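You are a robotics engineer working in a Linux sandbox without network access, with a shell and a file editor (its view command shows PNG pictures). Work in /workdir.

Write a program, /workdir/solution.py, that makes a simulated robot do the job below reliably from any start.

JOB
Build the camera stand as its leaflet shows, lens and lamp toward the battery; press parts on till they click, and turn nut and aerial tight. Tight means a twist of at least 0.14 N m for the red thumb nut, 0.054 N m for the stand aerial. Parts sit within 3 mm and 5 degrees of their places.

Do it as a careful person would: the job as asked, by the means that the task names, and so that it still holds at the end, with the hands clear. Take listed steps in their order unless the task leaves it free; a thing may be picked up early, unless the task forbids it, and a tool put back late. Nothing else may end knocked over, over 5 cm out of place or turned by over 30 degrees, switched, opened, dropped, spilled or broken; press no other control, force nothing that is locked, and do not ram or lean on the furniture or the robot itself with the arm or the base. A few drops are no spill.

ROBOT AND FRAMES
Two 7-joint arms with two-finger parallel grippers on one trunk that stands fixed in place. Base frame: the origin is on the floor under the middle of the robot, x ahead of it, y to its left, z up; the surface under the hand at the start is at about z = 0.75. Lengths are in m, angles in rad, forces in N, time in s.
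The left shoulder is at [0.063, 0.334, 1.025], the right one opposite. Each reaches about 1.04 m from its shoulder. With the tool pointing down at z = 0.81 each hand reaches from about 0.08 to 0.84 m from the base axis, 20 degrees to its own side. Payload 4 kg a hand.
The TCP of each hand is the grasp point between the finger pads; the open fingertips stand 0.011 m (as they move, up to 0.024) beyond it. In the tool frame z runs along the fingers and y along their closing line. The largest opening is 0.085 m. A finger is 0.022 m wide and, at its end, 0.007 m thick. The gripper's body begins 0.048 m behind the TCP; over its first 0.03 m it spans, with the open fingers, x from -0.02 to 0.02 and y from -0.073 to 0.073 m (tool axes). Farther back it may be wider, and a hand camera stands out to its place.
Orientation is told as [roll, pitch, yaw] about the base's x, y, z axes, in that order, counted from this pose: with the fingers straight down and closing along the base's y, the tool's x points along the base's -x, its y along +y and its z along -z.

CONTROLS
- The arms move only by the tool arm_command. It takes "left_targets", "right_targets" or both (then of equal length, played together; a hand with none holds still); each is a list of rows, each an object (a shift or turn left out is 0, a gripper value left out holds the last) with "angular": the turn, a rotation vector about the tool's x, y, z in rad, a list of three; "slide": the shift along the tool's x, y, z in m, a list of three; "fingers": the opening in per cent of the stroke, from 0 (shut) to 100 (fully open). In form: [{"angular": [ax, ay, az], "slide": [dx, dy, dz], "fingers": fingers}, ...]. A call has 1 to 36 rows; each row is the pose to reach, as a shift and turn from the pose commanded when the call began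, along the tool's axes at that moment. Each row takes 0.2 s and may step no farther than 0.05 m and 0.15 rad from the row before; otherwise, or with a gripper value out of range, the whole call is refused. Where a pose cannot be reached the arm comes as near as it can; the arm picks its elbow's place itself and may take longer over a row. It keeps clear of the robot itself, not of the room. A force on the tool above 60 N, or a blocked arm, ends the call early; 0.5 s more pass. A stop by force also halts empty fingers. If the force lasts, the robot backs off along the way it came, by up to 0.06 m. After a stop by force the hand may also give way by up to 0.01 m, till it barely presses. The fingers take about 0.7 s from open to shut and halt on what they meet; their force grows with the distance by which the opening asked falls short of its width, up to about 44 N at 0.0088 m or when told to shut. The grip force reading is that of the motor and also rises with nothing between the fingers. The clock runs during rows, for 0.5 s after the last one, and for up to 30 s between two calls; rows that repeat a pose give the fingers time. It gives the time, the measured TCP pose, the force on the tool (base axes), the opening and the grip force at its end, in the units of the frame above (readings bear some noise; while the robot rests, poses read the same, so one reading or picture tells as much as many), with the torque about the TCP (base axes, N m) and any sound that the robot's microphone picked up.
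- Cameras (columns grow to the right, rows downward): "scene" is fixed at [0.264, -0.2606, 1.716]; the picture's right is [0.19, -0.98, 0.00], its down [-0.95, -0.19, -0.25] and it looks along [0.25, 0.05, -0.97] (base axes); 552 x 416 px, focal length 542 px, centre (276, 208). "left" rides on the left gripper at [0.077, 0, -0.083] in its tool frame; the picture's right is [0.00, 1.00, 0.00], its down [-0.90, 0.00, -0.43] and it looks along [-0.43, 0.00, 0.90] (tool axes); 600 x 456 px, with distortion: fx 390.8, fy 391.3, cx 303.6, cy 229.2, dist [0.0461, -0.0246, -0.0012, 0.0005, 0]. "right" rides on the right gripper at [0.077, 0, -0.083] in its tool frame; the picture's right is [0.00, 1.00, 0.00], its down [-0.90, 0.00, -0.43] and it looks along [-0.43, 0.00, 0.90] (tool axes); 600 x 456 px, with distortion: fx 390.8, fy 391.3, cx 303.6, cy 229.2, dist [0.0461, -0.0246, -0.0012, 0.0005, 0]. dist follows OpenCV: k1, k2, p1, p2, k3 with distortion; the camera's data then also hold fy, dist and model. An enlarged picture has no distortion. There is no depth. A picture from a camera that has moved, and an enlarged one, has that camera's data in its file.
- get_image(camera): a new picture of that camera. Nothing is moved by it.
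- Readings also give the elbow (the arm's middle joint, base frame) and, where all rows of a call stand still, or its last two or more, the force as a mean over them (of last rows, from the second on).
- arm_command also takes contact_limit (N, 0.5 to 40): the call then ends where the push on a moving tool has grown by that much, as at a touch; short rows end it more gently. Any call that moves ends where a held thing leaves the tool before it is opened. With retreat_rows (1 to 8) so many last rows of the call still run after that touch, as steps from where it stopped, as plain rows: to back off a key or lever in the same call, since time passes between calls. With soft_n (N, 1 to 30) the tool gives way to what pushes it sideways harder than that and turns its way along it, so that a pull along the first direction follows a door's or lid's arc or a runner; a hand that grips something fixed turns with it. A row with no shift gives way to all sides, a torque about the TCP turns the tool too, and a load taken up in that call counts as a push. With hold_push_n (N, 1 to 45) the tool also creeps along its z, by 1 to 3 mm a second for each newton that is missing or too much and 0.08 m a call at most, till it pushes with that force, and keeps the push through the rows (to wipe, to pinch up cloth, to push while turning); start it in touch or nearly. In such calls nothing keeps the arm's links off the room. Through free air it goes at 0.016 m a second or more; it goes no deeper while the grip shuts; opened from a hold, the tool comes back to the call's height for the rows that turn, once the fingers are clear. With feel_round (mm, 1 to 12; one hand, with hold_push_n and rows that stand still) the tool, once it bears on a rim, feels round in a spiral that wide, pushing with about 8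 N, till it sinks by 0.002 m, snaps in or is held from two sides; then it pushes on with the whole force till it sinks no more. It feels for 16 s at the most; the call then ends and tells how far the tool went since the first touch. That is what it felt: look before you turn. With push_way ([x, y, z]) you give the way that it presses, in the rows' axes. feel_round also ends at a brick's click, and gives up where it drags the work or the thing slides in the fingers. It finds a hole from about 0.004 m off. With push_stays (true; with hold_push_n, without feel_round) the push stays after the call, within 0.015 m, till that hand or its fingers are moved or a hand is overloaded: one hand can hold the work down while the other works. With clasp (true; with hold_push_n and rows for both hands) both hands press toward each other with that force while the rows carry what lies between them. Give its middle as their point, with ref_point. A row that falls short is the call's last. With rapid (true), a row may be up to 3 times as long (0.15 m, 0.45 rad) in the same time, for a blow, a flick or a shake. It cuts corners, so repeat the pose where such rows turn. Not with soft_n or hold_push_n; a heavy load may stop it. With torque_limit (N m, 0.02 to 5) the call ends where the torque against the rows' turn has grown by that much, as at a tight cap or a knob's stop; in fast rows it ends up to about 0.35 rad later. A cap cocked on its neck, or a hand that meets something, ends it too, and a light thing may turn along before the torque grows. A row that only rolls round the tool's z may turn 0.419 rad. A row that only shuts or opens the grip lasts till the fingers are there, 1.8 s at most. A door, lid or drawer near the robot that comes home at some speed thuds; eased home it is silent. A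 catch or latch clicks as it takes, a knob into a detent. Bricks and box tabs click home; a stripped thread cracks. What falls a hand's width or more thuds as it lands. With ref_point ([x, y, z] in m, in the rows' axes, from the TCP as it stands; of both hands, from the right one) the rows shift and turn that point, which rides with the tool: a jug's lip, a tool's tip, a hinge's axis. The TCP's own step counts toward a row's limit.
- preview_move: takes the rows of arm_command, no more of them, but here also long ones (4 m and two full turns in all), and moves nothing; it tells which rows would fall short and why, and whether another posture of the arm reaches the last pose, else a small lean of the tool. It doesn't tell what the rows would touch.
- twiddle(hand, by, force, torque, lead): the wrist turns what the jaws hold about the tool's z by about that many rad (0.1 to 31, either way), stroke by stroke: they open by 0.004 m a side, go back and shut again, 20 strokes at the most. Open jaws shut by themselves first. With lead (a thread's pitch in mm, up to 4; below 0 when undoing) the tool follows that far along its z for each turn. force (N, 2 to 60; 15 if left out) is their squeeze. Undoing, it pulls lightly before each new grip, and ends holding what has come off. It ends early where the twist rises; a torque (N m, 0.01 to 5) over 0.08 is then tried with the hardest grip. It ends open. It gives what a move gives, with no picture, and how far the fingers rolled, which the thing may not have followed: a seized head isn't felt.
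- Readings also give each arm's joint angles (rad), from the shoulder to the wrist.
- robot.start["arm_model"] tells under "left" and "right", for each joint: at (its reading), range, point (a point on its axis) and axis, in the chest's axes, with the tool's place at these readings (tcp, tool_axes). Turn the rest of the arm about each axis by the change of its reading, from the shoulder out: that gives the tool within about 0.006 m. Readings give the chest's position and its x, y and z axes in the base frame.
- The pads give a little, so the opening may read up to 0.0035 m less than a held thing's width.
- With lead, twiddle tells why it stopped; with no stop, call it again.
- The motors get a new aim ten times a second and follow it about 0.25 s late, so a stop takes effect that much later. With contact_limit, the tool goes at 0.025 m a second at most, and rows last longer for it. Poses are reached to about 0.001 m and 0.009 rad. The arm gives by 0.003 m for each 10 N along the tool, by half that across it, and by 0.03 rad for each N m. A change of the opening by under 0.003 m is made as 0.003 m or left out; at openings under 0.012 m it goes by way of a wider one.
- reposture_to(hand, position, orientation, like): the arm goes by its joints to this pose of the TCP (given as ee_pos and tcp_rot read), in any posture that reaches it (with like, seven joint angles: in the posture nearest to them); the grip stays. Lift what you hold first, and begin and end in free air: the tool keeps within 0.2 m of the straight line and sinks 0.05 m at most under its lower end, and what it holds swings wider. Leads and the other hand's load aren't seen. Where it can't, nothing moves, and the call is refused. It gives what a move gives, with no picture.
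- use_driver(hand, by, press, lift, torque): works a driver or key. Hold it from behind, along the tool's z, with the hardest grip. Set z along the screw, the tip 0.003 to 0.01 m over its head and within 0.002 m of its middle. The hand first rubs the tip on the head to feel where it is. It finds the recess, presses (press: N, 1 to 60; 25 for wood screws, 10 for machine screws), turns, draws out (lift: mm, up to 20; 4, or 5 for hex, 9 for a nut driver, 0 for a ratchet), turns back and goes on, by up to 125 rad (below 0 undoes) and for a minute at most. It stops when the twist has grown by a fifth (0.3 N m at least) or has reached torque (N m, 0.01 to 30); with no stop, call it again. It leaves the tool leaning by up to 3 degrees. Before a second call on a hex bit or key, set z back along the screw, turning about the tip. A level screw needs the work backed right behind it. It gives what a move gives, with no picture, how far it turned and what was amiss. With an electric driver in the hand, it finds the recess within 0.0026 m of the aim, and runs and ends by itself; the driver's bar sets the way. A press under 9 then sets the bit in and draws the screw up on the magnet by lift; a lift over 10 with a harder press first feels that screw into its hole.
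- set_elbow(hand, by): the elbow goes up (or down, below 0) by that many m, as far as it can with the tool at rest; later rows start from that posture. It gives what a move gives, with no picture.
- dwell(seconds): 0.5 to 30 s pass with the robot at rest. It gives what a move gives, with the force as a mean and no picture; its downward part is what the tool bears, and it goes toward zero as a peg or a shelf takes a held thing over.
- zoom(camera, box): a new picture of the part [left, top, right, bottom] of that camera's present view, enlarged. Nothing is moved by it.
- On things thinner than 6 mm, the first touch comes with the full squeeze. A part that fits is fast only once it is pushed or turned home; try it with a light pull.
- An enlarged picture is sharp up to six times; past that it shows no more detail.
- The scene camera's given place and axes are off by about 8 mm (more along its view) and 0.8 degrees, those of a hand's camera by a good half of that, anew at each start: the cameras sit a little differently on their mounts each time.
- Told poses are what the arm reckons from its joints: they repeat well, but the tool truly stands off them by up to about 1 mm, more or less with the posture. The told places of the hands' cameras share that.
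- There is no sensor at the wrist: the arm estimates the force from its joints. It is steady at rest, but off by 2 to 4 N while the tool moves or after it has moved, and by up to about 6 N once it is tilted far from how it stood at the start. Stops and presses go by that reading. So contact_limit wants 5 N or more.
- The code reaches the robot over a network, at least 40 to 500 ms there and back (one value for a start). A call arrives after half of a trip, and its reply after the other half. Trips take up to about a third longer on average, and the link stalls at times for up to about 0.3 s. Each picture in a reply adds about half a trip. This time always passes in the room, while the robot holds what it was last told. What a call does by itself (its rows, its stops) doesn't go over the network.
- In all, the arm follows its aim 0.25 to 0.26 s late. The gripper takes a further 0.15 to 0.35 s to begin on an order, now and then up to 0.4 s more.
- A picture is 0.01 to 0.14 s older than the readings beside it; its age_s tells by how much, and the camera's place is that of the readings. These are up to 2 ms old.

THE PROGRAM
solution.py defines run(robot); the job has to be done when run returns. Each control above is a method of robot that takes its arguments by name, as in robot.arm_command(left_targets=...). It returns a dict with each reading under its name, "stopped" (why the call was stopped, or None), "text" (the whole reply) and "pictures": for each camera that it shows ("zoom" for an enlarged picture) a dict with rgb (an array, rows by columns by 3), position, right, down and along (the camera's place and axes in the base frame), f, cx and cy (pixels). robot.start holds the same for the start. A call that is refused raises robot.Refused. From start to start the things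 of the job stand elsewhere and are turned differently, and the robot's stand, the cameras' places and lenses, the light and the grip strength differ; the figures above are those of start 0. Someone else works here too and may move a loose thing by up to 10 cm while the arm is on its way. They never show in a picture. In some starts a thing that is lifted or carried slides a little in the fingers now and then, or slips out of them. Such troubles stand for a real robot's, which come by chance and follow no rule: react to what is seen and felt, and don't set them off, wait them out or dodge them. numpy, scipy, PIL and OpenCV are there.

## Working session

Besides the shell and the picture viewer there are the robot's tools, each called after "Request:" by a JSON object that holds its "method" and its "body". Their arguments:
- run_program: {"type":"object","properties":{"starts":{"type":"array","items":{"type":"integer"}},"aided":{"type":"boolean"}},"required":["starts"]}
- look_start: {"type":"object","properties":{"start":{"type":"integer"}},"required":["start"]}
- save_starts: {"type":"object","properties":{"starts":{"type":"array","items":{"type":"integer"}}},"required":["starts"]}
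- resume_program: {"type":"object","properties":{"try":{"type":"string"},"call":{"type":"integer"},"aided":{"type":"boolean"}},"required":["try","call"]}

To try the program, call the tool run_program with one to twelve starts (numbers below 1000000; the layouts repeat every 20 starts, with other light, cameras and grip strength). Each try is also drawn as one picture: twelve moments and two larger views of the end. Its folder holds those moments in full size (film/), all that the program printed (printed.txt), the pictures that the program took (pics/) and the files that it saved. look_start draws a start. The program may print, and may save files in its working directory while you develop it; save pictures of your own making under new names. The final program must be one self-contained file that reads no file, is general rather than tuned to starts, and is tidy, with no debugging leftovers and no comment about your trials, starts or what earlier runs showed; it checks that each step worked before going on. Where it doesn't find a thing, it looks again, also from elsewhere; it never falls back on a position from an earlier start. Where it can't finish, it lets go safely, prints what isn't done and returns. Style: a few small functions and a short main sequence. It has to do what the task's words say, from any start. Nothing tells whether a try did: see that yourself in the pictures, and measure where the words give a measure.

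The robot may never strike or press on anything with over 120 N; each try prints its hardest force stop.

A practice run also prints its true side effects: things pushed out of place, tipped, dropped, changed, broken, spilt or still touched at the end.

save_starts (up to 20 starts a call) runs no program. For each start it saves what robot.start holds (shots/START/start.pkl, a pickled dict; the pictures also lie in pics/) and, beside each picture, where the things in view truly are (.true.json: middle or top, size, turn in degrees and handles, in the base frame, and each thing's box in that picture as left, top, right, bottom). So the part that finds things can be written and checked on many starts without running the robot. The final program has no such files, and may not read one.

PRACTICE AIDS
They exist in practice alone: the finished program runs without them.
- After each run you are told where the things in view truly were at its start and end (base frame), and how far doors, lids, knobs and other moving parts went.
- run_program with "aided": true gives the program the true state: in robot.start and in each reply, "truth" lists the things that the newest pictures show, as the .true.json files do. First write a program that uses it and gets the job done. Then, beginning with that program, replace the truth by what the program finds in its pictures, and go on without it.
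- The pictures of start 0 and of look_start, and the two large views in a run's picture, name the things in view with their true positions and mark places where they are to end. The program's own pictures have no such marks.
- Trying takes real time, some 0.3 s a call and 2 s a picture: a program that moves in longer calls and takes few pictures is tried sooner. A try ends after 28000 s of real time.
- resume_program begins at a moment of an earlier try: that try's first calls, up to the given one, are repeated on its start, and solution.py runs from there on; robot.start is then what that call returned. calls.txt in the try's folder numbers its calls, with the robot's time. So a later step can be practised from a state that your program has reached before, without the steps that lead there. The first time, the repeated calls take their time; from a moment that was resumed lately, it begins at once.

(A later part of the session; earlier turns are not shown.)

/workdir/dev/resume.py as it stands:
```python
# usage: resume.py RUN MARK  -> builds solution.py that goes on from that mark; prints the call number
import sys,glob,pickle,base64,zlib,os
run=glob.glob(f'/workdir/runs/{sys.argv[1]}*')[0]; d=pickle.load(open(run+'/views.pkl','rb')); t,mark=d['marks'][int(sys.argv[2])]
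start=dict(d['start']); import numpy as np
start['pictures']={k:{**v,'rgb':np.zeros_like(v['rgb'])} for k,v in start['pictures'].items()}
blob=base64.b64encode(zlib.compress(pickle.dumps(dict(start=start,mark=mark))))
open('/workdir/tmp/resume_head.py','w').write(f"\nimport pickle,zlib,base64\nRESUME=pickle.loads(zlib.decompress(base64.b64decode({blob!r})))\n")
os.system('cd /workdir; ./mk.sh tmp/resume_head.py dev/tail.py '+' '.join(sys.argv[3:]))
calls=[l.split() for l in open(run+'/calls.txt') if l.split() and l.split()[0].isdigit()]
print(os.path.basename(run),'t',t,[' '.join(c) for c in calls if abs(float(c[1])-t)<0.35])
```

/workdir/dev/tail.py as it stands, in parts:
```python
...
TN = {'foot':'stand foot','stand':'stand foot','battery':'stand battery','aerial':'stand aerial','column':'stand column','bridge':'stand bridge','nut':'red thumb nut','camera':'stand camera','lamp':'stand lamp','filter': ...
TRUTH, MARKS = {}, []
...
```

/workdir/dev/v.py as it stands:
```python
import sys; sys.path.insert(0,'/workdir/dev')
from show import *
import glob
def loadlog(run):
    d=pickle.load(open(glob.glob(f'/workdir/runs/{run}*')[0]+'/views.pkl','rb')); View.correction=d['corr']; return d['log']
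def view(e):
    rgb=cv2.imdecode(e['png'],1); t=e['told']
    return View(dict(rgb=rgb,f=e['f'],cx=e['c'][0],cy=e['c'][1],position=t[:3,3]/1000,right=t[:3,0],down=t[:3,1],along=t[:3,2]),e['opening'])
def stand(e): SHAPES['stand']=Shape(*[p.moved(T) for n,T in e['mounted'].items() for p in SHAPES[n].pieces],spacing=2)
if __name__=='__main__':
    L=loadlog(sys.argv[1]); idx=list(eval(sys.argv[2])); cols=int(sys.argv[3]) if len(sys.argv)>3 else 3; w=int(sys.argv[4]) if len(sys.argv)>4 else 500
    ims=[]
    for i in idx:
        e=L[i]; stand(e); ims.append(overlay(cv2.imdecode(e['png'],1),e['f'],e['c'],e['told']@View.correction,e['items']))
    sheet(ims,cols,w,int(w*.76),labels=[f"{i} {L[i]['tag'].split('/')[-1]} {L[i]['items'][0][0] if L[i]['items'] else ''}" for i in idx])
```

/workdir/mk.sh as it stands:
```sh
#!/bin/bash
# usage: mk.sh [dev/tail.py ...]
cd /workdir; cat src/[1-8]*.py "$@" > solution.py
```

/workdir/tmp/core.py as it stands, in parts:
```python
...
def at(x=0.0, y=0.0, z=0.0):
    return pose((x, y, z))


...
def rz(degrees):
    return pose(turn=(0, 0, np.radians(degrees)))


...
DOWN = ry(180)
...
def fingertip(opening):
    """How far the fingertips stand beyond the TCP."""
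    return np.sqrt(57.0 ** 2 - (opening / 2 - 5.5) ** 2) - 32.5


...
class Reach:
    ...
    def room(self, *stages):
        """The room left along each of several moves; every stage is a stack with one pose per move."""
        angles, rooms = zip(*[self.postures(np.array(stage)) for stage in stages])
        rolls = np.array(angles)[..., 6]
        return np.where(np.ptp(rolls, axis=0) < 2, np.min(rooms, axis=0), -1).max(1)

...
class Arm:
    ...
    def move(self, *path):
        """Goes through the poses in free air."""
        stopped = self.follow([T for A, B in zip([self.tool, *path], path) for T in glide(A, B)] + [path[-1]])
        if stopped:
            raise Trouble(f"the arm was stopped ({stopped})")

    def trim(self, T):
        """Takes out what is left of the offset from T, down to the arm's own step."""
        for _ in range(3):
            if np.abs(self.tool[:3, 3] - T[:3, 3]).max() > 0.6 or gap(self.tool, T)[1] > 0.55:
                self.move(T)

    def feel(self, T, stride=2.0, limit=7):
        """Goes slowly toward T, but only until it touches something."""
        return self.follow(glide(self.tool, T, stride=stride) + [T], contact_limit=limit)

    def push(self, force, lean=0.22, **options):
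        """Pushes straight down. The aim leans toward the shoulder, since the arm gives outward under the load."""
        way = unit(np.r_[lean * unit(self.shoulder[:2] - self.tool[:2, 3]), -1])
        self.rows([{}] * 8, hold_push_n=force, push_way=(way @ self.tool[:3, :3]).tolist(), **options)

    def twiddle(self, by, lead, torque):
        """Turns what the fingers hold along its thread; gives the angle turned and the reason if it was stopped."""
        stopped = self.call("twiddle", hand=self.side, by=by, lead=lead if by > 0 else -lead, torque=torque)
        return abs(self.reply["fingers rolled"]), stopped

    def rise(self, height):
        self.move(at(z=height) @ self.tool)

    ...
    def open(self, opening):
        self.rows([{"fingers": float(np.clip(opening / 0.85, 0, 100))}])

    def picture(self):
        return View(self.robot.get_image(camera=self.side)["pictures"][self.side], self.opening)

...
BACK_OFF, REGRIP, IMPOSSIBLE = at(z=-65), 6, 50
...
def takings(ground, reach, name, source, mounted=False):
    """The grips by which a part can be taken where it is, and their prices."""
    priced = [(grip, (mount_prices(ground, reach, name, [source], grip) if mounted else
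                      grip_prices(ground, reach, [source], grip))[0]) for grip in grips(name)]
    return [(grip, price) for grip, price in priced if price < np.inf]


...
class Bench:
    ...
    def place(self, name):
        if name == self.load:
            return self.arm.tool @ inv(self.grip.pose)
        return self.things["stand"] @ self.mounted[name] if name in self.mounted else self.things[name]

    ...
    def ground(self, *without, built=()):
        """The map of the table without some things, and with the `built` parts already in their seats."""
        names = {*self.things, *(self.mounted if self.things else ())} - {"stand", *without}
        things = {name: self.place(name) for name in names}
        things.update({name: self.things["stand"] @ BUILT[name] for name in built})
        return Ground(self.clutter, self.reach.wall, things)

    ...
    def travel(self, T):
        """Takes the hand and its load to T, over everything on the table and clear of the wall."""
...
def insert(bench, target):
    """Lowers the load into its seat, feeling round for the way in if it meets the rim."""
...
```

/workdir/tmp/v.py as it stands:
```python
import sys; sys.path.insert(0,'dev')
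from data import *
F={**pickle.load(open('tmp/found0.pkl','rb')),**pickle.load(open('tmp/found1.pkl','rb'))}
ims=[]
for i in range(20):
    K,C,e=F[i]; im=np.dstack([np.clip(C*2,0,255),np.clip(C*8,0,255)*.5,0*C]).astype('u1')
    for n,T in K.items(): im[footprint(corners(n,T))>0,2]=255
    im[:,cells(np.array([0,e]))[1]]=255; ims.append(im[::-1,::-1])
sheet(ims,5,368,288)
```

```bash
cd /workdir && sed 's/commanded pose now.*line,.\{0,3\}//' runs/037_start0/printed.txt | cut -c1-190 | sed -n '60,200p'; ls runs/037_start0; ls runs | tail -12
```

```text
   inspect#42 bridge 1 [0.88, 0.36, 0.35, 0.3] [0.1 0. ] up [0. 0. 1.]
== bridge t441 MOUNT price 1.4 grip 30/48 *0 slant 0 0 [ 640.6 -267.8  750. ] -> [ 514.  -309.5  855. ]
   see#43 take/sight bridge [-0.2  0.1 -0. ] [0.  0.  0.1] 0.8 true-err [-0.4  0.4  0.3] 
   see#44 insert/check_grip/check_grip bridge [-0.  -0.3 -0.4] [-0.   0.3 -0.1] 0.87 true-err [-0.8  0.3 -0. ] apart 0.9
   see#45 insert/sight stand [ 0.2 -0.   0. ] [ 0. -0.  0.] 0.89 true-err [-1.   0.5  0. ] 
   see#46 insert/remeasure column [0. 0. 0.] [ 0.  0. -0.] 0.0 true-err [-0.1  0.4 -0.5] 
   t466 insert/feel  [-0.6  0.2  0.3] F [ 0.4  1.6 -0.3] w 29.9  row 18: touch 
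-- mark 12 t466.7 real 414
   see#47 fasten/sight/sight stand [-0.4  0.4 -0. ] [ 0. -0.  0.] 0.77 true-err [-0.5  0.8  0. ] 
   see#48 fasten/sight/remeasure bridge [-0.5 -0.1 -0. ] [-0.   0.   0.1] 0.76 true-err [-0.7  0.2 -0.6] 
-- mark 13 t473.2 real 420
   inspect#49 nut 1 [0.99, 0.47, 0.39, 0.33] [0.4 3.7] up [0. 0. 1.]
== nut t477 MOUNT price 0.9 grip 26/44 *0 slant 0 0 [ 592.8 -142.7  750. ] -> [ 514.4 -309.3  865. ]
   see#50 take/sight nut [-0.3 -0.1  0. ] [-0.  -0.   0.4] 0.99 true-err [-0.3 -0.4 -0. ] 
   see#51 insert/check_grip/check_grip nut [-0.4  0.1  0.7] [ 0.  -0.9 -0. ] 0.99 true-err [0.  0.5 0.6] apart 0.3
   see#52 insert/sight stand [ 0.3 -0.3  0. ] [-0.  0. -0.] 0.85 true-err [-0.9  0.5  0. ] 
   see#53 insert/remeasure column [-0.2  0.1  0. ] [0.  0.  0.7] 0.95 true-err [ 0.1  0.6 -0.5] 
   t498 insert/feel  [-0.1 -0.1  6.7] F [-0.8 -0.4  0.1] w 25.2  row 10: touch 
-- mark 14 t498.1 real 444
   t563 fasten/screw/twiddle {'torque': 0.35} [-0.2 -0.5  3.5] F [-0.6 -0.6 -1.3] w 38.2 17.628  
   t623 fasten/screw/twiddle {'torque': 0.35} [0.4 0.6 1.4] F [ 0.4  0.5 -1.2] w 38.2 12.566  
   t675 fasten/screw/twiddle {'torque': 0.35} [0.1 0.2 0.8] F [-0.4  1.3 -1.4] w 38.2 7.522 the twist at the wrist rose to the torque asked for 
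   t687 fasten/screw/twiddle {'torque': 0.35} [-0.2 -0.2  0.8] F [-0.4 -0.1 -1.5] w 38.2 0.017 the twist at the wrist rose to the torque asked for 
   see#54 fasten/sight/sight stand [-0.1  0.2 -0. ] [-0.   0.  -0.1] 0.75 true-err [-0.7  0.6  0. ] 
   see#55 fasten/sight/remeasure nut [ 0.  -0.3  0. ] [-0.  -0.  -5.2] 0.89 true-err [0.  0.7 0. ] 
-- mark 15 t692.9 real 679
   inspect#56 camera 1 [0.96, 0.53, 0.51, 0.47] [0.3 0. ] up [-0.  1.  0.]
== camera t696 move price 12.4 grip 42/60 *0 slant 0 0 [410.  -83.5 772. ] -> [336. -80. 772.]
   see#57 take/sight camera [ 0.  0. -0.] [ 0. -0. -0.] 0.97 true-err [-0.4 -0.4  0.5] 
   see#58 put_down/check_grip/check_grip camera [-0.1  0.  -0.2] [-0.8  0.  -0. ] 0.94 true-err [-0.3  0.1 -0. ] apart 0.8
   t722 put_down/feel  z 0.1 F [ 1.   0.9 -0.2] w 42.1  row 10: touch 
-- mark 16 t724.4 real 708
== camera t724 move price 6.3 grip 42/60 *0 slant -35 55 [336. -80. 772.] -> [358.2 -77.  750. ]
   see#59 take/sight camera [-0.2  0.  -0.2] [0.  0.1 0. ] 0.96 true-err [-0.2 -0.2 -0.5] 
   see#60 put_down/check_grip/check_grip camera [0.1 0.1 0.1] [-0.2 -0.1 -0. ] 0.96 true-err [-0.9  0.2  0.3] apart 0.3
   t750 put_down/feel  z -0.1 F [-1.   2.1  0. ] w 42.1  row 10: touch 
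-- mark 17 t752.9 real 736
== camera t752 MOUNT price 0.3 grip 42/60 *0 slant 0 0 [358.2 -77.  750. ] -> [ 520.3 -251.3  865. ]
   see#61 take/sight camera [-0.3  0.3  0. ] [-0.   0.   0.4] 0.96 true-err [-0.4 -0.9  0. ] 
   see#62 insert/check_grip/check_grip camera [-0.   0.8  0.3] [0.2 0.1 0. ] 0.83 true-err [-0.5  0.2  0.4] apart 0.6
   see#63 insert/sight stand [ 0.2 -0.  -0. ] [-0.   0.   0.1] 0.87 true-err [-0.7  0.4  0. ] 
   see#64 insert/remeasure bridge [ 0.2 -0.  -0. ] [-0.  -0.  -0.1] 0.82 true-err [-0.9 -0.4 -0.6] 
-- mark 18 t779.9 real 761
   see#65 fasten/press/sight/sight stand [-0.2 -0.3 -0. ] [-0.  0. -0.] 0.56 true-err [-0.9  0.6 -0. ] 
   see#66 fasten/press/sight/remeasure camera [-4.6  2.6 -0. ] [-0.   0.  -2.1] 0.58 true-err [0.5 2.3 3. ] 
   t790 fasten/press/feel  [ 522.7 -246.8  933.7] F [-0.7  0.4 -0.7] w 0.0  row 8: touch 
   t792 fasten/press/push_till_click/push {'hold_push_n': 10} [ 522.6 -246.2  933.3] F [-2.2  1.3 10.6] w 0.0   
   t794 fasten/press/push_till_click/push {'hold_push_n': 16} [ 522.6 -245.9  933. ] F [-2.3  2.5 16.6] w 0.0   
   t796 fasten/press/push_till_click/push {'hold_push_n': 22} [ 522.3 -245.6  932.8] F [-1.6  2.4 21.9] w 0.0   
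   t799 fasten/press/push_till_click/push {'hold_push_n': 28} [ 522.  -245.2  932.4] F [-3.6  2.4 29.3] w 0.0   
   t801 fasten/press/push_till_click/push {'hold_push_n': 34} [ 522.2 -245.8  931.6] F [-1.9  1.3 33.4] w 0.0   snap
   t803 fasten/press/push_till_click/push {'hold_push_n': 2} [ 522.5 -246.4  932.2] F [-1.6  0.6  2.3] w 0.0   
-- mark 19 t804.7 real 797
   inspect#67 lamp 1 [0.95, 0.75, 0.49, 0.49] [0.5 0.3] up [-0.  1. -0.]
== lamp t809 move price 13.8 grip 50/68 *0 slant 0 0 [ 566.2 -479.4  770.8] -> [ 607.1 -542.4  770.8]
   see#68 take/sight lamp [-0.  -0.   0.1] [ 0.  0. -0.] 0.88 true-err [-0.5 -0.3  0.4] 
   see#69 put_down/check_grip/check_grip lamp [-0.2 -1.4  0.1] [-1.2  0.1 -0. ] 0.68 true-err [-0.  -0.2 -1.3] apart 1.0
   t833 put_down/feel  z 0.2 F [ 1.5  1.7 -0.9] w 50.0  row 11: touch 
-- mark 20 t836.2 real 826
== lamp t836 move price 7.8 grip 50/68 *0 slant -35 55 [ 607.1 -542.4  770.8] -> [ 620.  -395.6  750. ]
   see#70 take/sight lamp [-0.6 -0.   1.5] [ 0.   0.8 -0. ] 0.82 true-err [-0.1  1.2  0.4] 
   see#71 put_down/check_grip/check_grip lamp [ 0.5 -0.7 -0.6] [-0.4 -0.   0.1] 0.97 true-err [ 0.1  0.6 -0.4] apart 0.9
   t869 put_down/feel  z 0.3 F [-0.7  3.6 -0.5] w 50.0  row 11: touch 
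-- mark 21 t872.2 real 861
== lamp t872 MOUNT price 0.3 grip 50/68 *0 slant 0 0 [ 620.  -395.6  750. ] -> [ 507.9 -366.9  865. ]
   see#72 take/sight lamp [ 0.5 -0.9 -0. ] [-0.   0.   0.3] 0.93 true-err [-0.5  0.1 -0.2] 
   see#73 insert/check_grip/check_grip lamp [ 0.   0.1 -1.2] [ 2.2 -0.   0. ] 0.98 true-err [-1.1  0.2 -1.3] apart 1.3
   SLID [0.1 0.  1.2] [-0.   2.2 -0. ] found 0.98 0.98 True
   see#74 insert/sight stand [-0.1 -0.2 -0. ] [-0.  0. -0.] 0.56 true-err [-1.1  0.7 -0. ] 
   see#75 insert/remeasure bridge [ 0.7 -0.1  0. ] [-0.  0. -2.] 0.8 true-err [-1.5 -0.8 -1.7] 
-- mark 22 t901.2 real 884
   see#76 fasten/press/sight/sight stand [-0.5  0.1 -0. ] [ 0.  -0.   0.5] 0.58 true-err [-1.   1.1 -0. ] 
   see#77 fasten/press/sight/remeasure lamp [-0.1 -0.1 -0. ] [-0.  0. -0.] 0.97 true-err [-1.3  0.1 -1.2] 
   t911 fasten/press/feel  [ 506.1 -367.6  939.4] F [ 1.3 -0.9  1.7] w 0.0  row 8: touch 
   t913 fasten/press/push_till_click/push {'hold_push_n': 10} [ 506.1 -369.3  937.3] F [-0.3 -2.6 11.2] w 0.0   
   t915 fasten/press/push_till_click/push {'hold_push_n': 16} [ 506.  -371.2  936.1] F [ 1.2 -6.6 15.5] w 0.0   snap
   t917 fasten/press/push_till_click/push {'hold_push_n': 2} [ 506.5 -368.4  938.3] F [ 2.2 -0.5  0.9] w 0.0   
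-- mark 23 t918.9 real 905
   inspect#78 filter 1 [0.98, 0.38, 0.38, 0.23] [0.4 0. ] up [ 0. -0.  1.]
== filter t924 MOUNT price 0.9 grip 4/22 *0 slant 0 0 [614.6 -75.  754. ] -> [ 491.6 -364.6  876.6]
   see#79 take/sight filter [ 0.1 -0.2  0. ] [ 0.   0.  -1.5] 0.89 true-err [-0.3 -0.2 -0.1] 
   see#80 insert/check_grip/check_grip filter [-0.4  0.3 -1.1] [ 0.1 -1.   0. ] 0.81 true-err [ 0.3  0.8 -1.2] apart 0.8
   see#81 insert/sight stand [0.3 0.5 0. ] [-0.  -0.  -0.3] 0.54 true-err [-0.5  0.8 -0. ] 
   see#82 insert/remeasure lamp [-0.3  1.3 -0. ] [ 0. -0. -0.] 0.89 true-err [ 0.1  0.8 -0.2] 
   t949 insert/feel  [0.4 0.3 0.5] F [ 1.2  1.7 -0.3] w 4.0  row 8: touch 
-- mark 24 t949.6 real 939
   see#83 fasten/sight/sight stand [-0.1 -0.5  0. ] [-0.   0.   0.5] 0.49 true-err [-1.   0.9 -0. ] 
   see#84 fasten/sight/remeasure filter [-0.3  0.2 -0. ] [ 0.   0.  -0.2] 0.99 true-err [-0.7  0.6 -0.6] 
-- mark 25 t955.4 real 945
   inspect#85 microphone 1 [0.74, 0.28, 0.27, 0.22] [0.4 0.5] up [-1.  -0.   0.1]
== microphone t964 move price 22.1 grip 21/39 *0 slant 43 43 [ 474.2 -154.3  754.4] -> [ 375.3 -146.5  754.4]
   see#86 take/sight microphone [-0.   0.9 -0.2] [ 1.4  0.  -0.2] 0.68 true-err [0.  0.3 0.7] 
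   !travel put_down [ 360.9 -121.6  812.1] [0.2 0.4] q [-5.5 10.5 -9.7 19.8  1.5  6.8 17.6] model [-1.8  7.9 -3.7 20.  -6.   8.  24.8]
   see#87 put_down/check_grip/check_grip microphone [-0.2 -0.1 -0.7] [-0.   1.1 -0. ] 0.58 true-err [-0.3 -0.7 -0.6] apart 0.9
   t995 put_down/feel  z 0.2 F [0.4 0.2 0.4] w 20.9  row 10: touch 
-- mark 26 t998.0 real 980
== microphone t998 MOUNT price 15.0 grip 21/39 *0 slant 47 -35 [ 375.3 -146.5  754.4] -> [ 522.2 -246.5  899. ]
   see#88 take/sight microphone [-0.1 -1.4 -0.9] [-1.8 -0.   0.3] 0.78 true-err [-0.9  0.   0.7] 
   see#89 insert/check_grip/check_grip microphone [ 0.6  0.  -0.4] [-0.   0.1  0. ] 0.84 true-err [-0.1 -0.8 -0.4] apart 0.2
   see#90 insert/sight stand [ 0.3 -0.   0. ] [-0.  -0.  -0.2] 0.51 true-err [-1.   0.5 -0. ] 
   see#91 insert/remeasure camera [ 5.3 -1.6  0. ] [ 0.  -0.   1.7] 0.87 true-err [-0.4  0.4 -0. ] 
-- mark 27 t1034.2 real 1015
   see#92 fasten/press/sight/sight stand [0.2 0.3 0. ] [ 0.   0.  -0.2] 0.66 true-err [-0.7  0.3 -0. ] 
   see#93 fasten/press/sight/remeasure microphone [ 0.4 -0.   0. ] [ 0.   0.  -1.3] 0.86 true-err [-0.5 -0.8 -0.5] 
   t1045 fasten/press/feel  [ 520.4 -250.3  981.9] F [0.3 1.9 1.1] w 0.0  row 8: touch 
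   t1048 fasten/press/push_till_click/push {'hold_push_n': 10} [ 519.8 -248.3  979.9] F [1.9 5.  9.5] w 0.0   
   t1050 fasten/press/push_till_click/push {'hold_push_n': 16} [ 519.7 -247.7  979.1] F [ 2.2  5.5 14.9] w 0.0   
   t1052 fasten/press/push_till_click/push {'hold_push_n': 22} [ 520.1 -245.2  978. ] F [ 3.7  9.5 20.7] w 0.0   snap
   t1054 fasten/press/push_till_click/push {'hold_push_n': 2} [ 520.1 -249.8  980.4] F [-0.7  3.2  1.8] w 0.0   
The camera stand is built.
END t 1066.2 elbow 139 calls 318 pics 94 real 1054
   foot [0. 0. 0.] -0.0   battery [0. 0. 0.] -0.0   aerial [ 0.1 -0.1  0. ] -0.0   column [-0.2  0.1  0. ] -0.0   bridge [ 0.4 -0.2 -0. ] -2.0   nut [-0.2 -0.2  0. ] -0.0   camera [ 0.3  0.6
calls.txt
film
film.png
pics
printed.txt
solution.py
views.pkl
028_start18
028_start19
029_start0
030_start0
031_start0
032_start0
033_start0
034_start0
035_start0
036_start0
037_start0
037_start1
```

```bash
cd /workdir && cat > tmp/t1.py <<'E'
import sys; sys.path.insert(0,'/workdir/dev')
from v import *
L=loadlog('037_start0')
for i in (48,55,64,66,75,77,82,91,93):
    print('#',i,L[i]['tag'])
    for n in ('stand foot','stand column','stand bridge','red thumb nut','stand camera','stand lamp'):
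        t=L[i]['truth'].get(n)
        if t and (i in(55,66,93) or n in ('stand bridge',)): print('   ',{k:v for k,v in t.items() if k not in('box','boxes')})
E
python3 tmp/t1.py; python3 dev/resume.py 037_start0 15; grep -n "" runs/037_start0/calls.txt | sed -n '1,5p;215,225p'
```

```text
# 48 fasten/sight/remeasure
    {'name': 'stand bridge', 'centre': [0.515, -0.309, 0.865], 'size': [0.164, 0.03, 0.019], 'yaw': -96.0, 'tilt': 0, 'foot_top_z': [0.855, 0.874]}
# 55 fasten/sight/remeasure
    {'name': 'stand foot', 'centre': [0.495, -0.308, 0.77], 'size': [0.15, 0.11, 0.04], 'yaw': -96.0, 'tilt': 0, 'foot_top_z': [0.75, 0.79]}
    {'name': 'stand column', 'centre': [0.514, -0.31, 0.825], 'size': [0.024, 0.024, 0.11], 'yaw': -96.0, 'tilt': 0, 'foot_top_z': [0.77, 0.88]}
    {'name': 'stand bridge', 'centre': [0.515, -0.309, 0.865], 'size': [0.164, 0.03, 0.019], 'yaw': -96.0, 'tilt': 0, 'foot_top_z': [0.855, 0.874]}
    {'name': 'red thumb nut', 'centre': [0.514, -0.31, 0.872], 'size': [0.027, 0.027, 0.014], 'yaw': -30.0, 'tilt': 0, 'foot_top_z': [0.865, 0.879]}
    {'name': 'stand camera', 'centre': [0.397, -0.103, 0.768], 'size': [0.042, 0.037, 0.048], 'yaw': -34.0, 'tilt': 90, 'foot_top_z': [0.75, 0.787]}
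    {'name': 'stand lamp', 'centre': [0.541, -0.476, 0.766], 'size': [0.05, 0.032, 0.052], 'yaw': -97.0, 'tilt': 90, 'foot_top_z': [0.75, 0.782]}
# 64 insert/remeasure
    {'name': 'stand bridge', 'centre': [0.515, -0.309, 0.865], 'size': [0.164, 0.03, 0.019], 'yaw': -96.0, 'tilt': 0, 'foot_top_z': [0.855, 0.874]}
# 66 fasten/press/sight/remeasure
    {'name': 'stand foot', 'centre': [0.495, -0.308, 0.77], 'size': [0.15, 0.11, 0.04], 'yaw': -96.0, 'tilt': 0, 'foot_top_z': [0.75, 0.79]}
    {'name': 'stand column', 'centre': [0.514, -0.31, 0.825], 'size': [0.024, 0.024, 0.11], 'yaw': -96.0, 'tilt': 0, 'foot_top_z': [0.77, 0.88]}
    {'name': 'stand bridge', 'centre': [0.515, -0.309, 0.866], 'size': [0.164, 0.03, 0.019], 'yaw': -97.0, 'tilt': 5, 'foot_top_z': [0.849, 0.882]}
    {'name': 'red thumb nut', 'centre': [0.514, -0.31, 0.872], 'size': [0.027, 0.027, 0.014], 'yaw': -29.0, 'tilt': 0, 'foot_top_z': [0.865, 0.879]}
    {'name': 'stand camera', 'centre': [0.519, -0.249, 0.886], 'size': [0.042, 0.037, 0.048], 'yaw': -96.0, 'tilt': 5, 'foot_top_z': [0.861, 0.912]}
    {'name': 'stand lamp', 'centre': [0.541, -0.476, 0.766], 'size': [0.05, 0.032, 0.052], 'yaw': -97.0, 'tilt': 90, 'foot_top_z': [0.75, 0.782]}
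# 75 insert/remeasure
    {'name': 'stand bridge', 'centre': [0.515, -0.309, 0.866], 'size': [0.164, 0.03, 0.019], 'yaw': -96.0, 'tilt': 5, 'foot_top_z': [0.849, 0.883]}
# 77 fasten/press/sight/remeasure
    {'name': 'stand bridge', 'centre': [0.514, -0.31, 0.865], 'size': [0.164, 0.03, 0.019], 'yaw': -98.0, 'tilt': 0, 'foot_top_z': [0.855, 0.874]}
# 82 insert/remeasure
    {'name': 'stand bridge', 'centre': [0.514, -0.31, 0.865], 'size': [0.164, 0.03, 0.019], 'yaw': -97.0, 'tilt': 0, 'foot_top_z': [0.855, 0.874]}
# 91 insert/remeasure
    {'name': 'stand bridge', 'centre': [0.514, -0.31, 0.865], 'size': [0.164, 0.03, 0.019], 'yaw': -96.0, 'tilt': 0, 'foot_top_z': [0.855, 0.874]}
# 93 fasten/press/sight/remeasure
    {'name': 'stand foot', 'centre': [0.495, -0.308, 0.77], 'size': [0.15, 0.11, 0.04], 'yaw': -96.0, 'tilt': 0, 'foot_top_z': [0.75, 0.79]}
    {'name': 'stand column', 'centre': [0.515, -0.31, 0.825], 'size': [0.024, 0.024, 0.11], 'yaw': -96.0, 'tilt': 0, 'foot_top_z': [0.77, 0.88]}
    {'name': 'stand bridge', 'centre': [0.514, -0.31, 0.865], 'size': [0.164, 0.03, 0.019], 'yaw': -96.0, 'tilt': 0, 'foot_top_z': [0.855, 0.874]}
    {'name': 'red thumb nut', 'centre': [0.515, -0.31, 0.872], 'size': [0.027, 0.027, 0.014], 'yaw': -29.0, 'tilt': 0, 'foot_top_z': [0.865, 0.879]}
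    {'name': 'stand camera', 'centre': [0.517, -0.252, 0.889], 'size': [0.042, 0.037, 0.048], 'yaw': -96.0, 'tilt': 0, 'foot_top_z': [0.865, 0.913]}
    {'name': 'stand lamp', 'centre': [0.504, -0.367, 0.891], 'size': [0.05, 0.032, 0.052], 'yaw': -98.0, 'tilt': 0, 'foot_top_z': [0.865, 0.917]}
037_start0 t 692.9 ['217 692.9 s arm_command', '218 693.0 s zoom']
1:1 5.0 s arm_command
2:2 6.0 s arm_command
3:3 7.7 s dwell
4:4 9.9 s arm_command
5:5 10.1 s get_image
215:215 689.8 s arm_command
216:216 691.5 s arm_command
217:217 692.9 s arm_command
218:218 693.0 s zoom
219:219 693.4 s zoom
220:220 696.6 s arm_command
221:221 696.7 s zoom
222:222 703.1 s arm_command
223:223 706.1 s arm_command
224:224 706.4 s zoom
225:225 707.5 s arm_command
```

```bash
cd /workdir && ls runs/031_start0 runs/032_start0 runs/033_start0 runs/034_start0 runs/035_start0 runs/036_start0; sed 's/commanded pose now.*line,.\{0,3\}//' runs/031_start0/printed.txt | cut -c1-190 | sed -n '20,95p'
```

```text
runs/031_start0:
calls.txt
film.png
printed.txt
solution.py

runs/032_start0:
calls.txt
film.png
printed.txt
solution.py

runs/033_start0:
calls.txt
film.png
printed.txt
solution.py

runs/034_start0:
calls.txt
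film.png
printed.txt
solution.py

runs/035_start0:
calls.txt
film.png
printed.txt
solution.py
z00.png
z01.png
z02.png
z03.png
z04.png
z05.png
z06.png
z07.png
z08.png

runs/036_start0:
calls.txt
film.png
printed.txt
solution.py
   see#20 fasten/sight stand [-0.1  0.2 -0. ] [ 0. -0. -0.] 0.9 true-err [-0.9  0.6 -0. ] 
   see#21 fasten/remeasure battery [ 0.  -0.2  0. ] [ 0. -0. -0.] 1.0 true-err [-0.9  0.5 -0. ] 
   inspect#22 aerial 1 [0.73, 0.06, 0.04, 0.0] [0.4 0. ] up [0. 0. 1.]
== aerial t189 MOUNT price 0.6 grip 13/31 *0 slant 0 0 [554.7 -75.3 754. ] -> [ 452.1 -361.2  770. ]
   see#23 take/sight aerial [ 0.1  0.4 -0. ] [-0.   0.  -2.5] 0.73 true-err [-0.6  0.   0.3] 
   !travel insert [ 452.1 -361.3  842.7] [2.1 0.4] q [  0.4   4.8   1.8  20.   -1.4   6.7 -14.5] model [ -0.7   4.8  -0.   19.8  -0.    6.8 -16.1]
   see#24 insert/check_grip/check_grip aerial [ 0.2  0.2 -0.4] [-0.2 -0.2 -0. ] 0.74 true-err [-0.6  0.9 -1.1] apart 0.3
   see#25 insert/sight stand [-0.1 -0.1 -0. ] [-0.  0.  0.] 0.77 true-err [-1.   0.7 -0. ] 
   t212 insert/feel  [-0.4  0.1  3.1] F [-0.6  0.3 -0.1] w 12.2  row 8: touch 
   t273 fasten/screw {'torque': 0.11} [0.4 0.2 1.8] F [0.1 0.4 0.2] w 18.7 14.835  
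   t309 fasten/screw {'torque': 0.11} [ 0.1 -0.   1.7] F [-0.6  0.7 -0.1] w 18.7 3.822 the twist at the wrist rose to the torque asked for 
   t321 fasten/screw {'torque': 0.11} [0.7 0.4 1.6] F [-0.2  1.1  0.7] w 18.7 0.035 the twist at the wrist rose to the torque asked for 
   see#26 fasten/sight stand [ 0.  -0.1 -0. ] [-0.  -0.  -0.2] 0.83 true-err [-0.1  0.7 -0. ] 
   see#27 fasten/remeasure aerial [-0.2 -0.3  0. ] [-0.  -0.  -7.7] 0.81 true-err [-0.6  0.2 -0.7] 
   inspect#28 column 1 [0.83, 0.23, 0.21, 0.17] [0.3 0.1] up [-0.  0.  1.]
== column t331 MOUNT price 0.0 grip 24/42 *0 slant 0 0 [ 677.8 -410.9  750. ] -> [ 513.7 -309.5  770. ]
   see#29 take/sight column [-0.1 -0.4 -0. ] [ 0.   0.  -1.1] 0.91 true-err [-0.3  0.8 -0.5] 
   see#30 insert/check_grip/check_grip column [ 0.3  0.2 -0.2] [-0.5 -0.   0. ] 0.94 true-err [-1.   0.2 -1. ] apart 0.7
   see#31 insert/sight stand [-0.2 -0.1 -0. ] [-0.   0.   0.1] 0.85 true-err [-0.3  0.9 -0. ] 
   t351 insert/feel  [0.3 0.4 1.6] F [0.1 0.4 0.5] w 24.1  row 14: touch 
   t353 fasten/push_till_click/push {'hold_push_n': 10} [0.3 0.6 1.5] F [-2.6  0.3 10.2] w 24.1   
   t355 fasten/push_till_click/push {'hold_push_n': 16} [0.2 0.5 1.4] F [-4.1  0.1 16. ] w 24.1   
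   t357 fasten/push_till_click/push {'hold_push_n': 22} [0.1 0.1 0.6] F [-5.7  0.  22.2] w 24.1   snap
   see#32 fasten/sight stand [ 0.2  0.4 -0. ] [-0.  -0.   0.1] 0.85 true-err [ 0.2  0.6 -0. ] 
   see#33 fasten/remeasure column [0.1 0.  0. ] [-0.  -0.   0.2] 0.94 true-err [ 0.1  0.4 -0.5] 
   inspect#34 bridge 1 [0.85, 0.36, 0.36, 0.3] [0.1 0. ] up [-0. -0.  1.]
== bridge t367 MOUNT price 1.4 grip 30/48 *0 slant 0 0 [ 640.6 -268.   750. ] -> [ 514.1 -309.6  855. ]
   see#35 take/sight bridge [-0.2 -0.  -0. ] [0. 0. 0.] 0.84 true-err [-0.3 -0.2  0.3] 
   see#36 insert/check_grip/check_grip bridge [ 0.5 -0.2 -0.3] [-0.  -0.1 -0.1] 0.89 true-err [-1.   0.1 -0.3] apart 0.6
   see#37 insert/sight stand [-0.  -0.2  0. ] [-0.  -0.  -0.1] 0.87 true-err [-0.   0.7 -0. ] 
   see#38 insert/remeasure column [0. 0. 0.] [-0.  0.  0.] 0.0 true-err [-0.1  0.4 -0.5] 
   t392 insert/feel  [0.1 0.  0.4] F [-0.3 -0.2  0.6] w 29.9  row 17: touch 
   see#39 fasten/sight stand [-0.1  0.2 -0. ] [ 0.  0. -0.] 0.75 true-err [ 0.2  0.7 -0. ] 
   see#40 fasten/remeasure bridge [ 0.1 -0.1  0. ] [-0.  -0.  -0.1] 0.74 true-err [-0.   0.4 -0.7] 
   !travel starts/inspect/look_round/look_from [ 592.9 -112.6  858.9] [2.1 0.5] q [ 2.1  8.3 -3.4 12.6  2.7 11.   9.9] model [ 4.   8.  -0.  12.7  0.  10.7 11.7]
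   inspect#41 nut 1 [0.99, 0.49, 0.42, 0.33] [0.1 8.3] up [ 0. -0.  1.]
== nut t403 MOUNT price 0.9 grip 26/44 *0 slant 0 0 [ 592.9 -142.7  750. ] -> [ 514.1 -309.6  865. ]
   see#42 take/sight nut [-0.4  0.5  0. ] [ 0.   0.  -0.8] 1.0 true-err [-0.5 -0.2 -0. ] 
   see#43 insert/check_grip/check_grip nut [ 0.1 -0.1  0.5] [ 1.2 -0.   0. ] 1.0 true-err [-0.   0.1  0.6] apart 0.3
   see#44 insert/sight stand [ 0.2 -0.1  0. ] [-0.  -0.   0.1] 0.75 true-err [ 0.   0.6 -0. ] 
   see#45 insert/remeasure column [-0.2 -0.2  0. ] [-0.   0.  -1.4] 0.87 true-err [-0.2  0.4 -0.5] 
   t430 insert/feel  [-0.3  0.3  6.4] F [ 0.9  1.5 -0.2] w 25.6  row 10: touch 
   t491 fasten/screw {'torque': 0.35} [0.  0.5 5.4] F [-0.1  0.7 -0.5] w 38.2 13.963  
   t564 fasten/screw {'torque': 0.35} [0.3 1.  2.5] F [ 0.1  0.5 -1.2] w 38.2 15.708  
   t616 fasten/screw {'torque': 0.35} [-0.4  0.   2.3] F [-0.4  0.4 -0.9] w 38.2 7.976 the twist at the wrist rose to the torque asked for 
   t628 fasten/screw {'torque': 0.35} [-0.8 -0.2  2.6] F [ 0.3  0.5 -0.5] w 38.2 0.035 the twist at the wrist rose to the torque asked for 
   see#46 fasten/sight stand [-0.2  0.1 -0. ] [-0.   0.  -0.5] 0.8 true-err [ 0.1  0.7 -0. ] 
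   see#47 fasten/remeasure nut [-0.2 -0.1  0. ] [-0.   0.  -5.2] 0.91 true-err [-0.2  0.6 -0. ] 
   inspect#48 camera 1 [0.97, 0.54, 0.51, 0.48] [0.3 0.1] up [-0.  1. -0.]
== camera t637 move price 12.4 grip 42/60 *0 slant 0 0 [410.  -83.4 772. ] -> [336. -80. 772.]
   see#49 take/sight camera [ 0.5  0.  -0.1] [ 0.  -0.1  0. ] 0.96 true-err [ 0.  -0.4  0.5] 
   see#50 put_down/check_grip/check_grip camera [-0.3 -0.2 -0.4] [-0.2 -0.  -0. ] 0.81 true-err [-0.9  0.   0.1] apart 0.5
   t665 put_down/feel  z 0.0 F [0.2 0.3 0.7] w 42.1  row 9: touch 
== camera t667 move price 6.3 grip 42/60 *0 slant -35 55 [336. -80. 772.] -> [358.2 -77.  750. ]
   see#51 take/sight camera [-0.1  0.  -0.1] [0. 0. 0.] 0.94 true-err [-0.1 -0.  -0.5] 
   see#52 put_down/check_grip/check_grip camera [ 0.4  0.5 -0.6] [ 0. -0. -0.] 0.99 true-err [-0.6  0.5  0.4] apart 0.8
   t691 put_down/feel  z 1.1 F [-0.8  3.6  0.1] w 42.1  row 9: touch 
== camera t694 MOUNT price 0.3 grip 42/60 *0 slant 0 0 [358.2 -77.  750. ] -> [ 520.7 -252.2  865. ]
   see#53 take/sight camera [0.2 0.  0. ] [ 0.  -0.   0.1] 0.96 true-err [-0.8 -0.9  0. ] 
   see#54 insert/check_grip/check_grip camera [0.1 0.3 0.4] [ 0.5 -0.   0. ] 0.84 true-err [-0.  -0.2 -0.4] apart 0.5
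   see#55 insert/sight stand [ 0.4 -0.3 -0. ] [-0.   0.   0.1] 0.8 true-err [-0.2  0.3 -0. ] 
   see#56 insert/remeasure bridge [ 0.  -0.1  0. ] [0. 0. 0.] 0.91 true-err [-0.5 -0.2 -0.7] 
camera: the camera is not fast
  survey t772 # [57] wall -690.0 missing [] moved {} off {'microphone': 4}
   t790 fasten/press/feel  [ 520.5 -251.4  935.8] F [ 0.2  0.2 -0.6] w 0.0  row 12: touch 
   t792 fasten/press/push_till_click/push {'hold_push_n': 10} [ 520.9 -251.1  935.6] F [-2.1  0.  11.3] w 0.0   
   t794 fasten/press/push_till_click/push {'hold_push_n': 16} [ 521.3 -251.1  935.5] F [-3.1 -0.5 16.3] w 0.0   
   t796 fasten/press/push_till_click/push {'hold_push_n': 22} [ 521.6 -250.9  935.4] F [-3.4 -0.5 23.1] w 0.0   
   t799 fasten/press/push_till_click/push {'hold_push_n': 28} [ 521.9 -250.7  935.5] F [-4.3 -0.7 28.2] w 0.0   
   t801 fasten/press/push_till_click/push {'hold_push_n': 34} [ 522.2 -250.6  935.4] F [-4.4 -0.8 33.3] w 0.0   
   t803 fasten/press/push_till_click/push {'hold_push_n': 40} [ 522.5 -250.7  935.2] F [-5.7 -1.2 40. ] w 0.0   
   t805 fasten/press/push_till_click/push {'hold_push_n': 45} [ 522.8 -250.7  935.1] F [-7.1 -1.5 45.3] w 0.0   
camera: the camera is not fast
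  survey t848 # [67] wall -690.0 missing [] moved {} off {'microphone': 4}
   t867 fasten/press/feel  [ 521.  -251.4  936.1] F [-0.4  1.  -0.9] w 0.0  row 11: touch 
   t869 fasten/press/push_till_click/push {'hold_push_n': 10} [ 521.4 -251.   936. ] F [-2.9  0.2  9.1] w 0.0   
```

```bash
cd /workdir && cat > dev/exp_common.py <<'E'

def tr(*names):
    out = []
    for n in names:
        t = TRUTH[TN[n]]; out.append('%s %s yaw %s tilt %s z %s' % (n, np.array(t['centre']) * 1000, t['yaw'], t['tilt'], t['foot_top_z']))
    return ' | '.join(out)
def probe(bench, x, top, forces=(4, 10), y=0, opening=0, turn=90):
    arm = bench.arm
    tool = bench.place('bridge') @ at(x, y, top + fingertip(opening)) @ rz(turn) @ DOWN
    if bench.reach.room([tool])[0] < 0.05: tool = tool @ rz(180)
    bench.travel(at(z=35) @ tool); arm.open(opening); arm.move(at(z=10) @ tool)
    arm.feel(at(z=-10) @ tool, stride=2, limit=6)
    for f in forces:
        arm.push(f); arm.picture()
        print('PROBE x', x, 'F', f, 'dz %.1f' % (arm.tool[2, 3] - tool[2, 3]), tr('bridge', 'column'))
    arm.push(2); arm.rise(45); arm.picture(); print('  after', tr('bridge', 'nut'))
def step(bench):
    experiment(bench); bench.done = 99
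E
cat > tmp/e1.py <<'E'
def experiment(bench):
    probe(bench, -58, 18.7); probe(bench, 58, 18.7)
    probe(bench, 0, 10, forces=(10, 22, 34, 45), opening=12, turn=0)
    probe(bench, -58, 18.7)
E
python3 dev/resume.py 037_start0 13 dev/exp_common.py tmp/e1.py
```

```text
037_start0 t 473.2 ['190 473.2 s arm_command', '191 473.4 s zoom']
```

Request:
{"method": "resume_program", "body": {"try": "037_start0", "call": 190, "aided": true}}

```text
start 0: the program ran to its end; ended at 559 s after 52 calls; force stops 0; side effects: none; picture: runs/038_start0/film.png
truly, at the start (base frame, m): stand foot middle [0.495, -0.308, 0.77], turned -96.0 degrees; stand bridge middle [0.641, -0.268, 0.759], turned -68.0 degrees; lamp filter middle [0.615, -0.075, 0.781], turned 0.0 degrees; stand battery middle [0.359, -0.415, 0.758], turned -142.0 degrees; stand aerial middle [0.555, -0.075, 0.791], turned -90.0 degrees; stand column middle [0.678, -0.412, 0.805], turned -85.0 degrees; red thumb nut middle [0.593, -0.142, 0.757], turned -15.0 degrees; stand camera middle [0.397, -0.103, 0.768], turned -34.0 degrees; stand lamp middle [0.541, -0.476, 0.766], turned -97.0 degrees; plug-in microphone middle [0.497, -0.174, 0.758], turned -171.0 degrees; thumb nut middle [0.46, 0.05, 0.757], turned -90.0 degrees; pack cover middle [0.48, 0.2, 0.754], turned -90.0 degrees; contact board middle [0.605, 0.05, 0.754], turned 0.0 degrees; pack base middle [0.565, 0.2, 0.8], turned -90.0 degrees; battery cell middle [0.69, 0.119, 0.786], turned -90.0 degrees; battery cell middle [0.69, 0.152, 0.786], turned -90.0 degrees
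truly, at the end (base frame, m): stand foot middle [0.495, -0.308, 0.77], turned -96.0 degrees; stand bridge middle [0.515, -0.309, 0.867], turned -96.0 degrees; lamp filter middle [0.615, -0.075, 0.781], turned 0.0 degrees; stand battery middle [0.459, -0.304, 0.794], turned -96.0 degrees; stand aerial middle [0.453, -0.362, 0.808], turned 9.0 degrees; stand column middle [0.514, -0.31, 0.825], turned -96.0 degrees; red thumb nut middle [0.593, -0.142, 0.757], turned -15.0 degrees; stand camera middle [0.397, -0.103, 0.768], turned -34.0 degrees; stand lamp middle [0.541, -0.476, 0.766], turned -97.0 degrees; plug-in microphone middle [0.497, -0.174, 0.758], turned -171.0 degrees; cell spacer middle [0.605, 0.35, 0.755], turned 0.0 degrees; pack cover middle [0.48, 0.2, 0.754], turned -90.0 degrees; pack base middle [0.565, 0.2, 0.8], turned -90.0 degrees
iment/probe/push {'hold_push_n': 2} [ 507.6 -367.7  890.5] F [-2.5 -0.6  2.6] w 0.0   
  after bridge [ 514. -310.  865.] yaw -96.0 tilt 0 z [0.855, 0.874] | nut [ 593. -142.  757.] yaw -15.0 tilt 0 z [0.75, 0.764]
   t514 experiment/probe/feel  [ 514.2 -308.5  888.9] F [ 0.7  0.1 -0.5] w 11.9  row 9: touch commanded pose now lies on the row's line, a 
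   t516 experiment/probe/push {'hold_push_n': 10} [ 514.4 -308.7  888.8] F [ 0.4 -0.5 10.3] w 11.9   
PROBE x 0 F 10 dz -0.7 bridge [ 514. -310.  864.] yaw -96.0 tilt 0 z [0.855, 0.874] | column [ 514. -310.  825.] yaw -96.0 tilt 0 z [0.77, 0.88]
   t519 experiment/probe/push {'hold_push_n': 22} [ 514.3 -308.7  888.8] F [-0.1 -0.2 22.5] w 11.9   
PROBE x 0 F 22 dz -0.7 bridge [ 514. -310.  864.] yaw -96.0 tilt 0 z [0.855, 0.874] | column [ 514. -310.  825.] yaw -96.0 tilt 0 z [0.77, 0.88]
   t521 experiment/probe/push {'hold_push_n': 34} [ 514.4 -308.7  888.8] F [-1.9 -0.6 35.3] w 12.2   
PROBE x 0 F 34 dz -0.7 bridge [ 514. -310.  864.] yaw -96.0 tilt 0 z [0.855, 0.874] | column [ 514. -310.  825.] yaw -96.0 tilt 0 z [0.77, 0.88]
   t524 experiment/probe/push {'hold_push_n': 45} [ 514.2 -308.6  888.8] F [-4.4 -0.9 48.2] w 11.9   
PROBE x 0 F 45 dz -0.7 bridge [ 515. -310.  864.] yaw -96.0 tilt 0 z [0.855, 0.874] | column [ 514. -310.  825.] yaw -96.0 tilt 0 z [0.77, 0.88]
   t527 experiment/probe/push {'hold_push_n': 2} [ 514.1 -308.6  888.9] F [-1.6  0.5  2.3] w 11.5   
  after bridge [ 515. -310.  865.] yaw -96.0 tilt 0 z [0.855, 0.874] | nut [ 593. -142.  757.] yaw -15.0 tilt 0 z [0.75, 0.764]
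   t539 experiment/probe/push {'hold_push_n': 4} [ 521.2 -250.1  890.5] F [-1.7  1.7  4. ] w 0.0   
PROBE x -58 F 4 dz -7.4 bridge [ 515. -309.  866.] yaw -96.0 tilt 10 z [0.843, 0.89] | column [ 514. -310.  825.] yaw -96.0 tilt 0 z [0.77, 0.88]
   t542 experiment/probe/push {'hold_push_n': 10} [ 522.1 -248.6  889.2] F [3.  2.8 8.9] w 0.0   
PROBE x -58 F 10 dz -8.7 bridge [ 515. -308.  867.] yaw -96.0 tilt 11 z [0.842, 0.892] | column [ 514. -310.  825.] yaw -96.0 tilt 0 z [0.77, 0.88]
   t544 experiment/probe/push {'hold_push_n': 2} [ 520.7 -250.5  890.1] F [1.6 3.3 2.3] w 0.0   
  after bridge [ 515. -309.  867.] yaw -96.0 tilt 10 z [0.843, 0.891] | nut [ 593. -142.  757.] yaw -15.0 tilt 0 z [0.75, 0.764]
The camera stand is built.
END t 559.0 elbow 239 calls 38 pics 0 real 102
   foot [0. 0. 0.] -0.0   battery [0. 0. 0.] -0.0   aerial [ 0.1 -0.1  0. ] -0.0   column [0. 0. 0.] -0.0   bridge [-0.5 -0.1 -0. ] 0.1
```

```bash
cd /workdir && grep -a "PROBE\|after" runs/038_start0/printed.txt | head -8 | cut -c1-170; cat > tmp/e1.py <<'E'
def experiment(bench):
    arm = bench.arm
    probe(bench, -58, 18.7, forces=(4, 20)); probe(bench, 58, 18.7, forces=(4, 20))
    print('now level it and turn the nut again')
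    probe(bench, -25, 10, forces=(3,))
    grip = [g for g, p in takings(bench.ground('nut'), bench.reach, 'nut', bench.place('nut'), mounted=True)][0]
    tool = bench.place('nut') @ grip.pose
    arm.open(grip.opening); bench.travel(tool @ BACK_OFF); arm.move(tool); arm.trim(tool)
    for tq in (0.35, 0.7, 1.0):
        arm.twiddle(3, 1.0, tq); arm.picture(); print('NUT', tq, tr('nut', 'bridge', 'foot'))
    arm.move(arm.tool @ BACK_OFF)
    probe(bench, -58, 18.7, forces=(4, 20)); probe(bench, 58, 18.7, forces=(4, 20))
E
python3 dev/resume.py 037_start0 15 dev/exp_common.py tmp/e1.py
```

```text
PROBE x -58 F 4 dz -7.1 bridge [ 515. -309.  866.] yaw -96.0 tilt 9 z [0.844, 0.889] | column [ 514. -310.  825.] yaw -96.0 tilt 0 z [0.77, 0.88]
PROBE x -58 F 10 dz -8.1 bridge [ 515. -309.  867.] yaw -96.0 tilt 10 z [0.843, 0.891] | column [ 514. -310.  825.] yaw -96.0 tilt 0 z [0.77, 0.88]
  after bridge [ 515. -309.  867.] yaw -96.0 tilt 10 z [0.844, 0.89] | nut [ 593. -142.  757.] yaw -15.0 tilt 0 z [0.75, 0.764]
PROBE x 58 F 4 dz -7.1 bridge [ 515. -311.  866.] yaw -96.0 tilt 9 z [0.844, 0.889] | column [ 514. -310.  825.] yaw -96.0 tilt 0 z [0.77, 0.88]
PROBE x 58 F 10 dz -8.1 bridge [ 515. -311.  867.] yaw -96.0 tilt 10 z [0.842, 0.891] | column [ 514. -310.  825.] yaw -96.0 tilt 0 z [0.77, 0.88]
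  after bridge [ 514. -310.  865.] yaw -96.0 tilt 0 z [0.855, 0.874] | nut [ 593. -142.  757.] yaw -15.0 tilt 0 z [0.75, 0.764]
PROBE x 0 F 10 dz -0.7 bridge [ 514. -310.  864.] yaw -96.0 tilt 0 z [0.855, 0.874] | column [ 514. -310.  825.] yaw -96.0 tilt 0 z [0.77, 0.88]
PROBE x 0 F 22 dz -0.7 bridge [ 514. -310.  864.] yaw -96.0 tilt 0 z [0.855, 0.874] | column [ 514. -310.  825.] yaw -96.0 tilt 0 z [0.77, 0.88]
037_start0 t 692.9 ['217 692.9 s arm_command', '218 693.0 s zoom']
```

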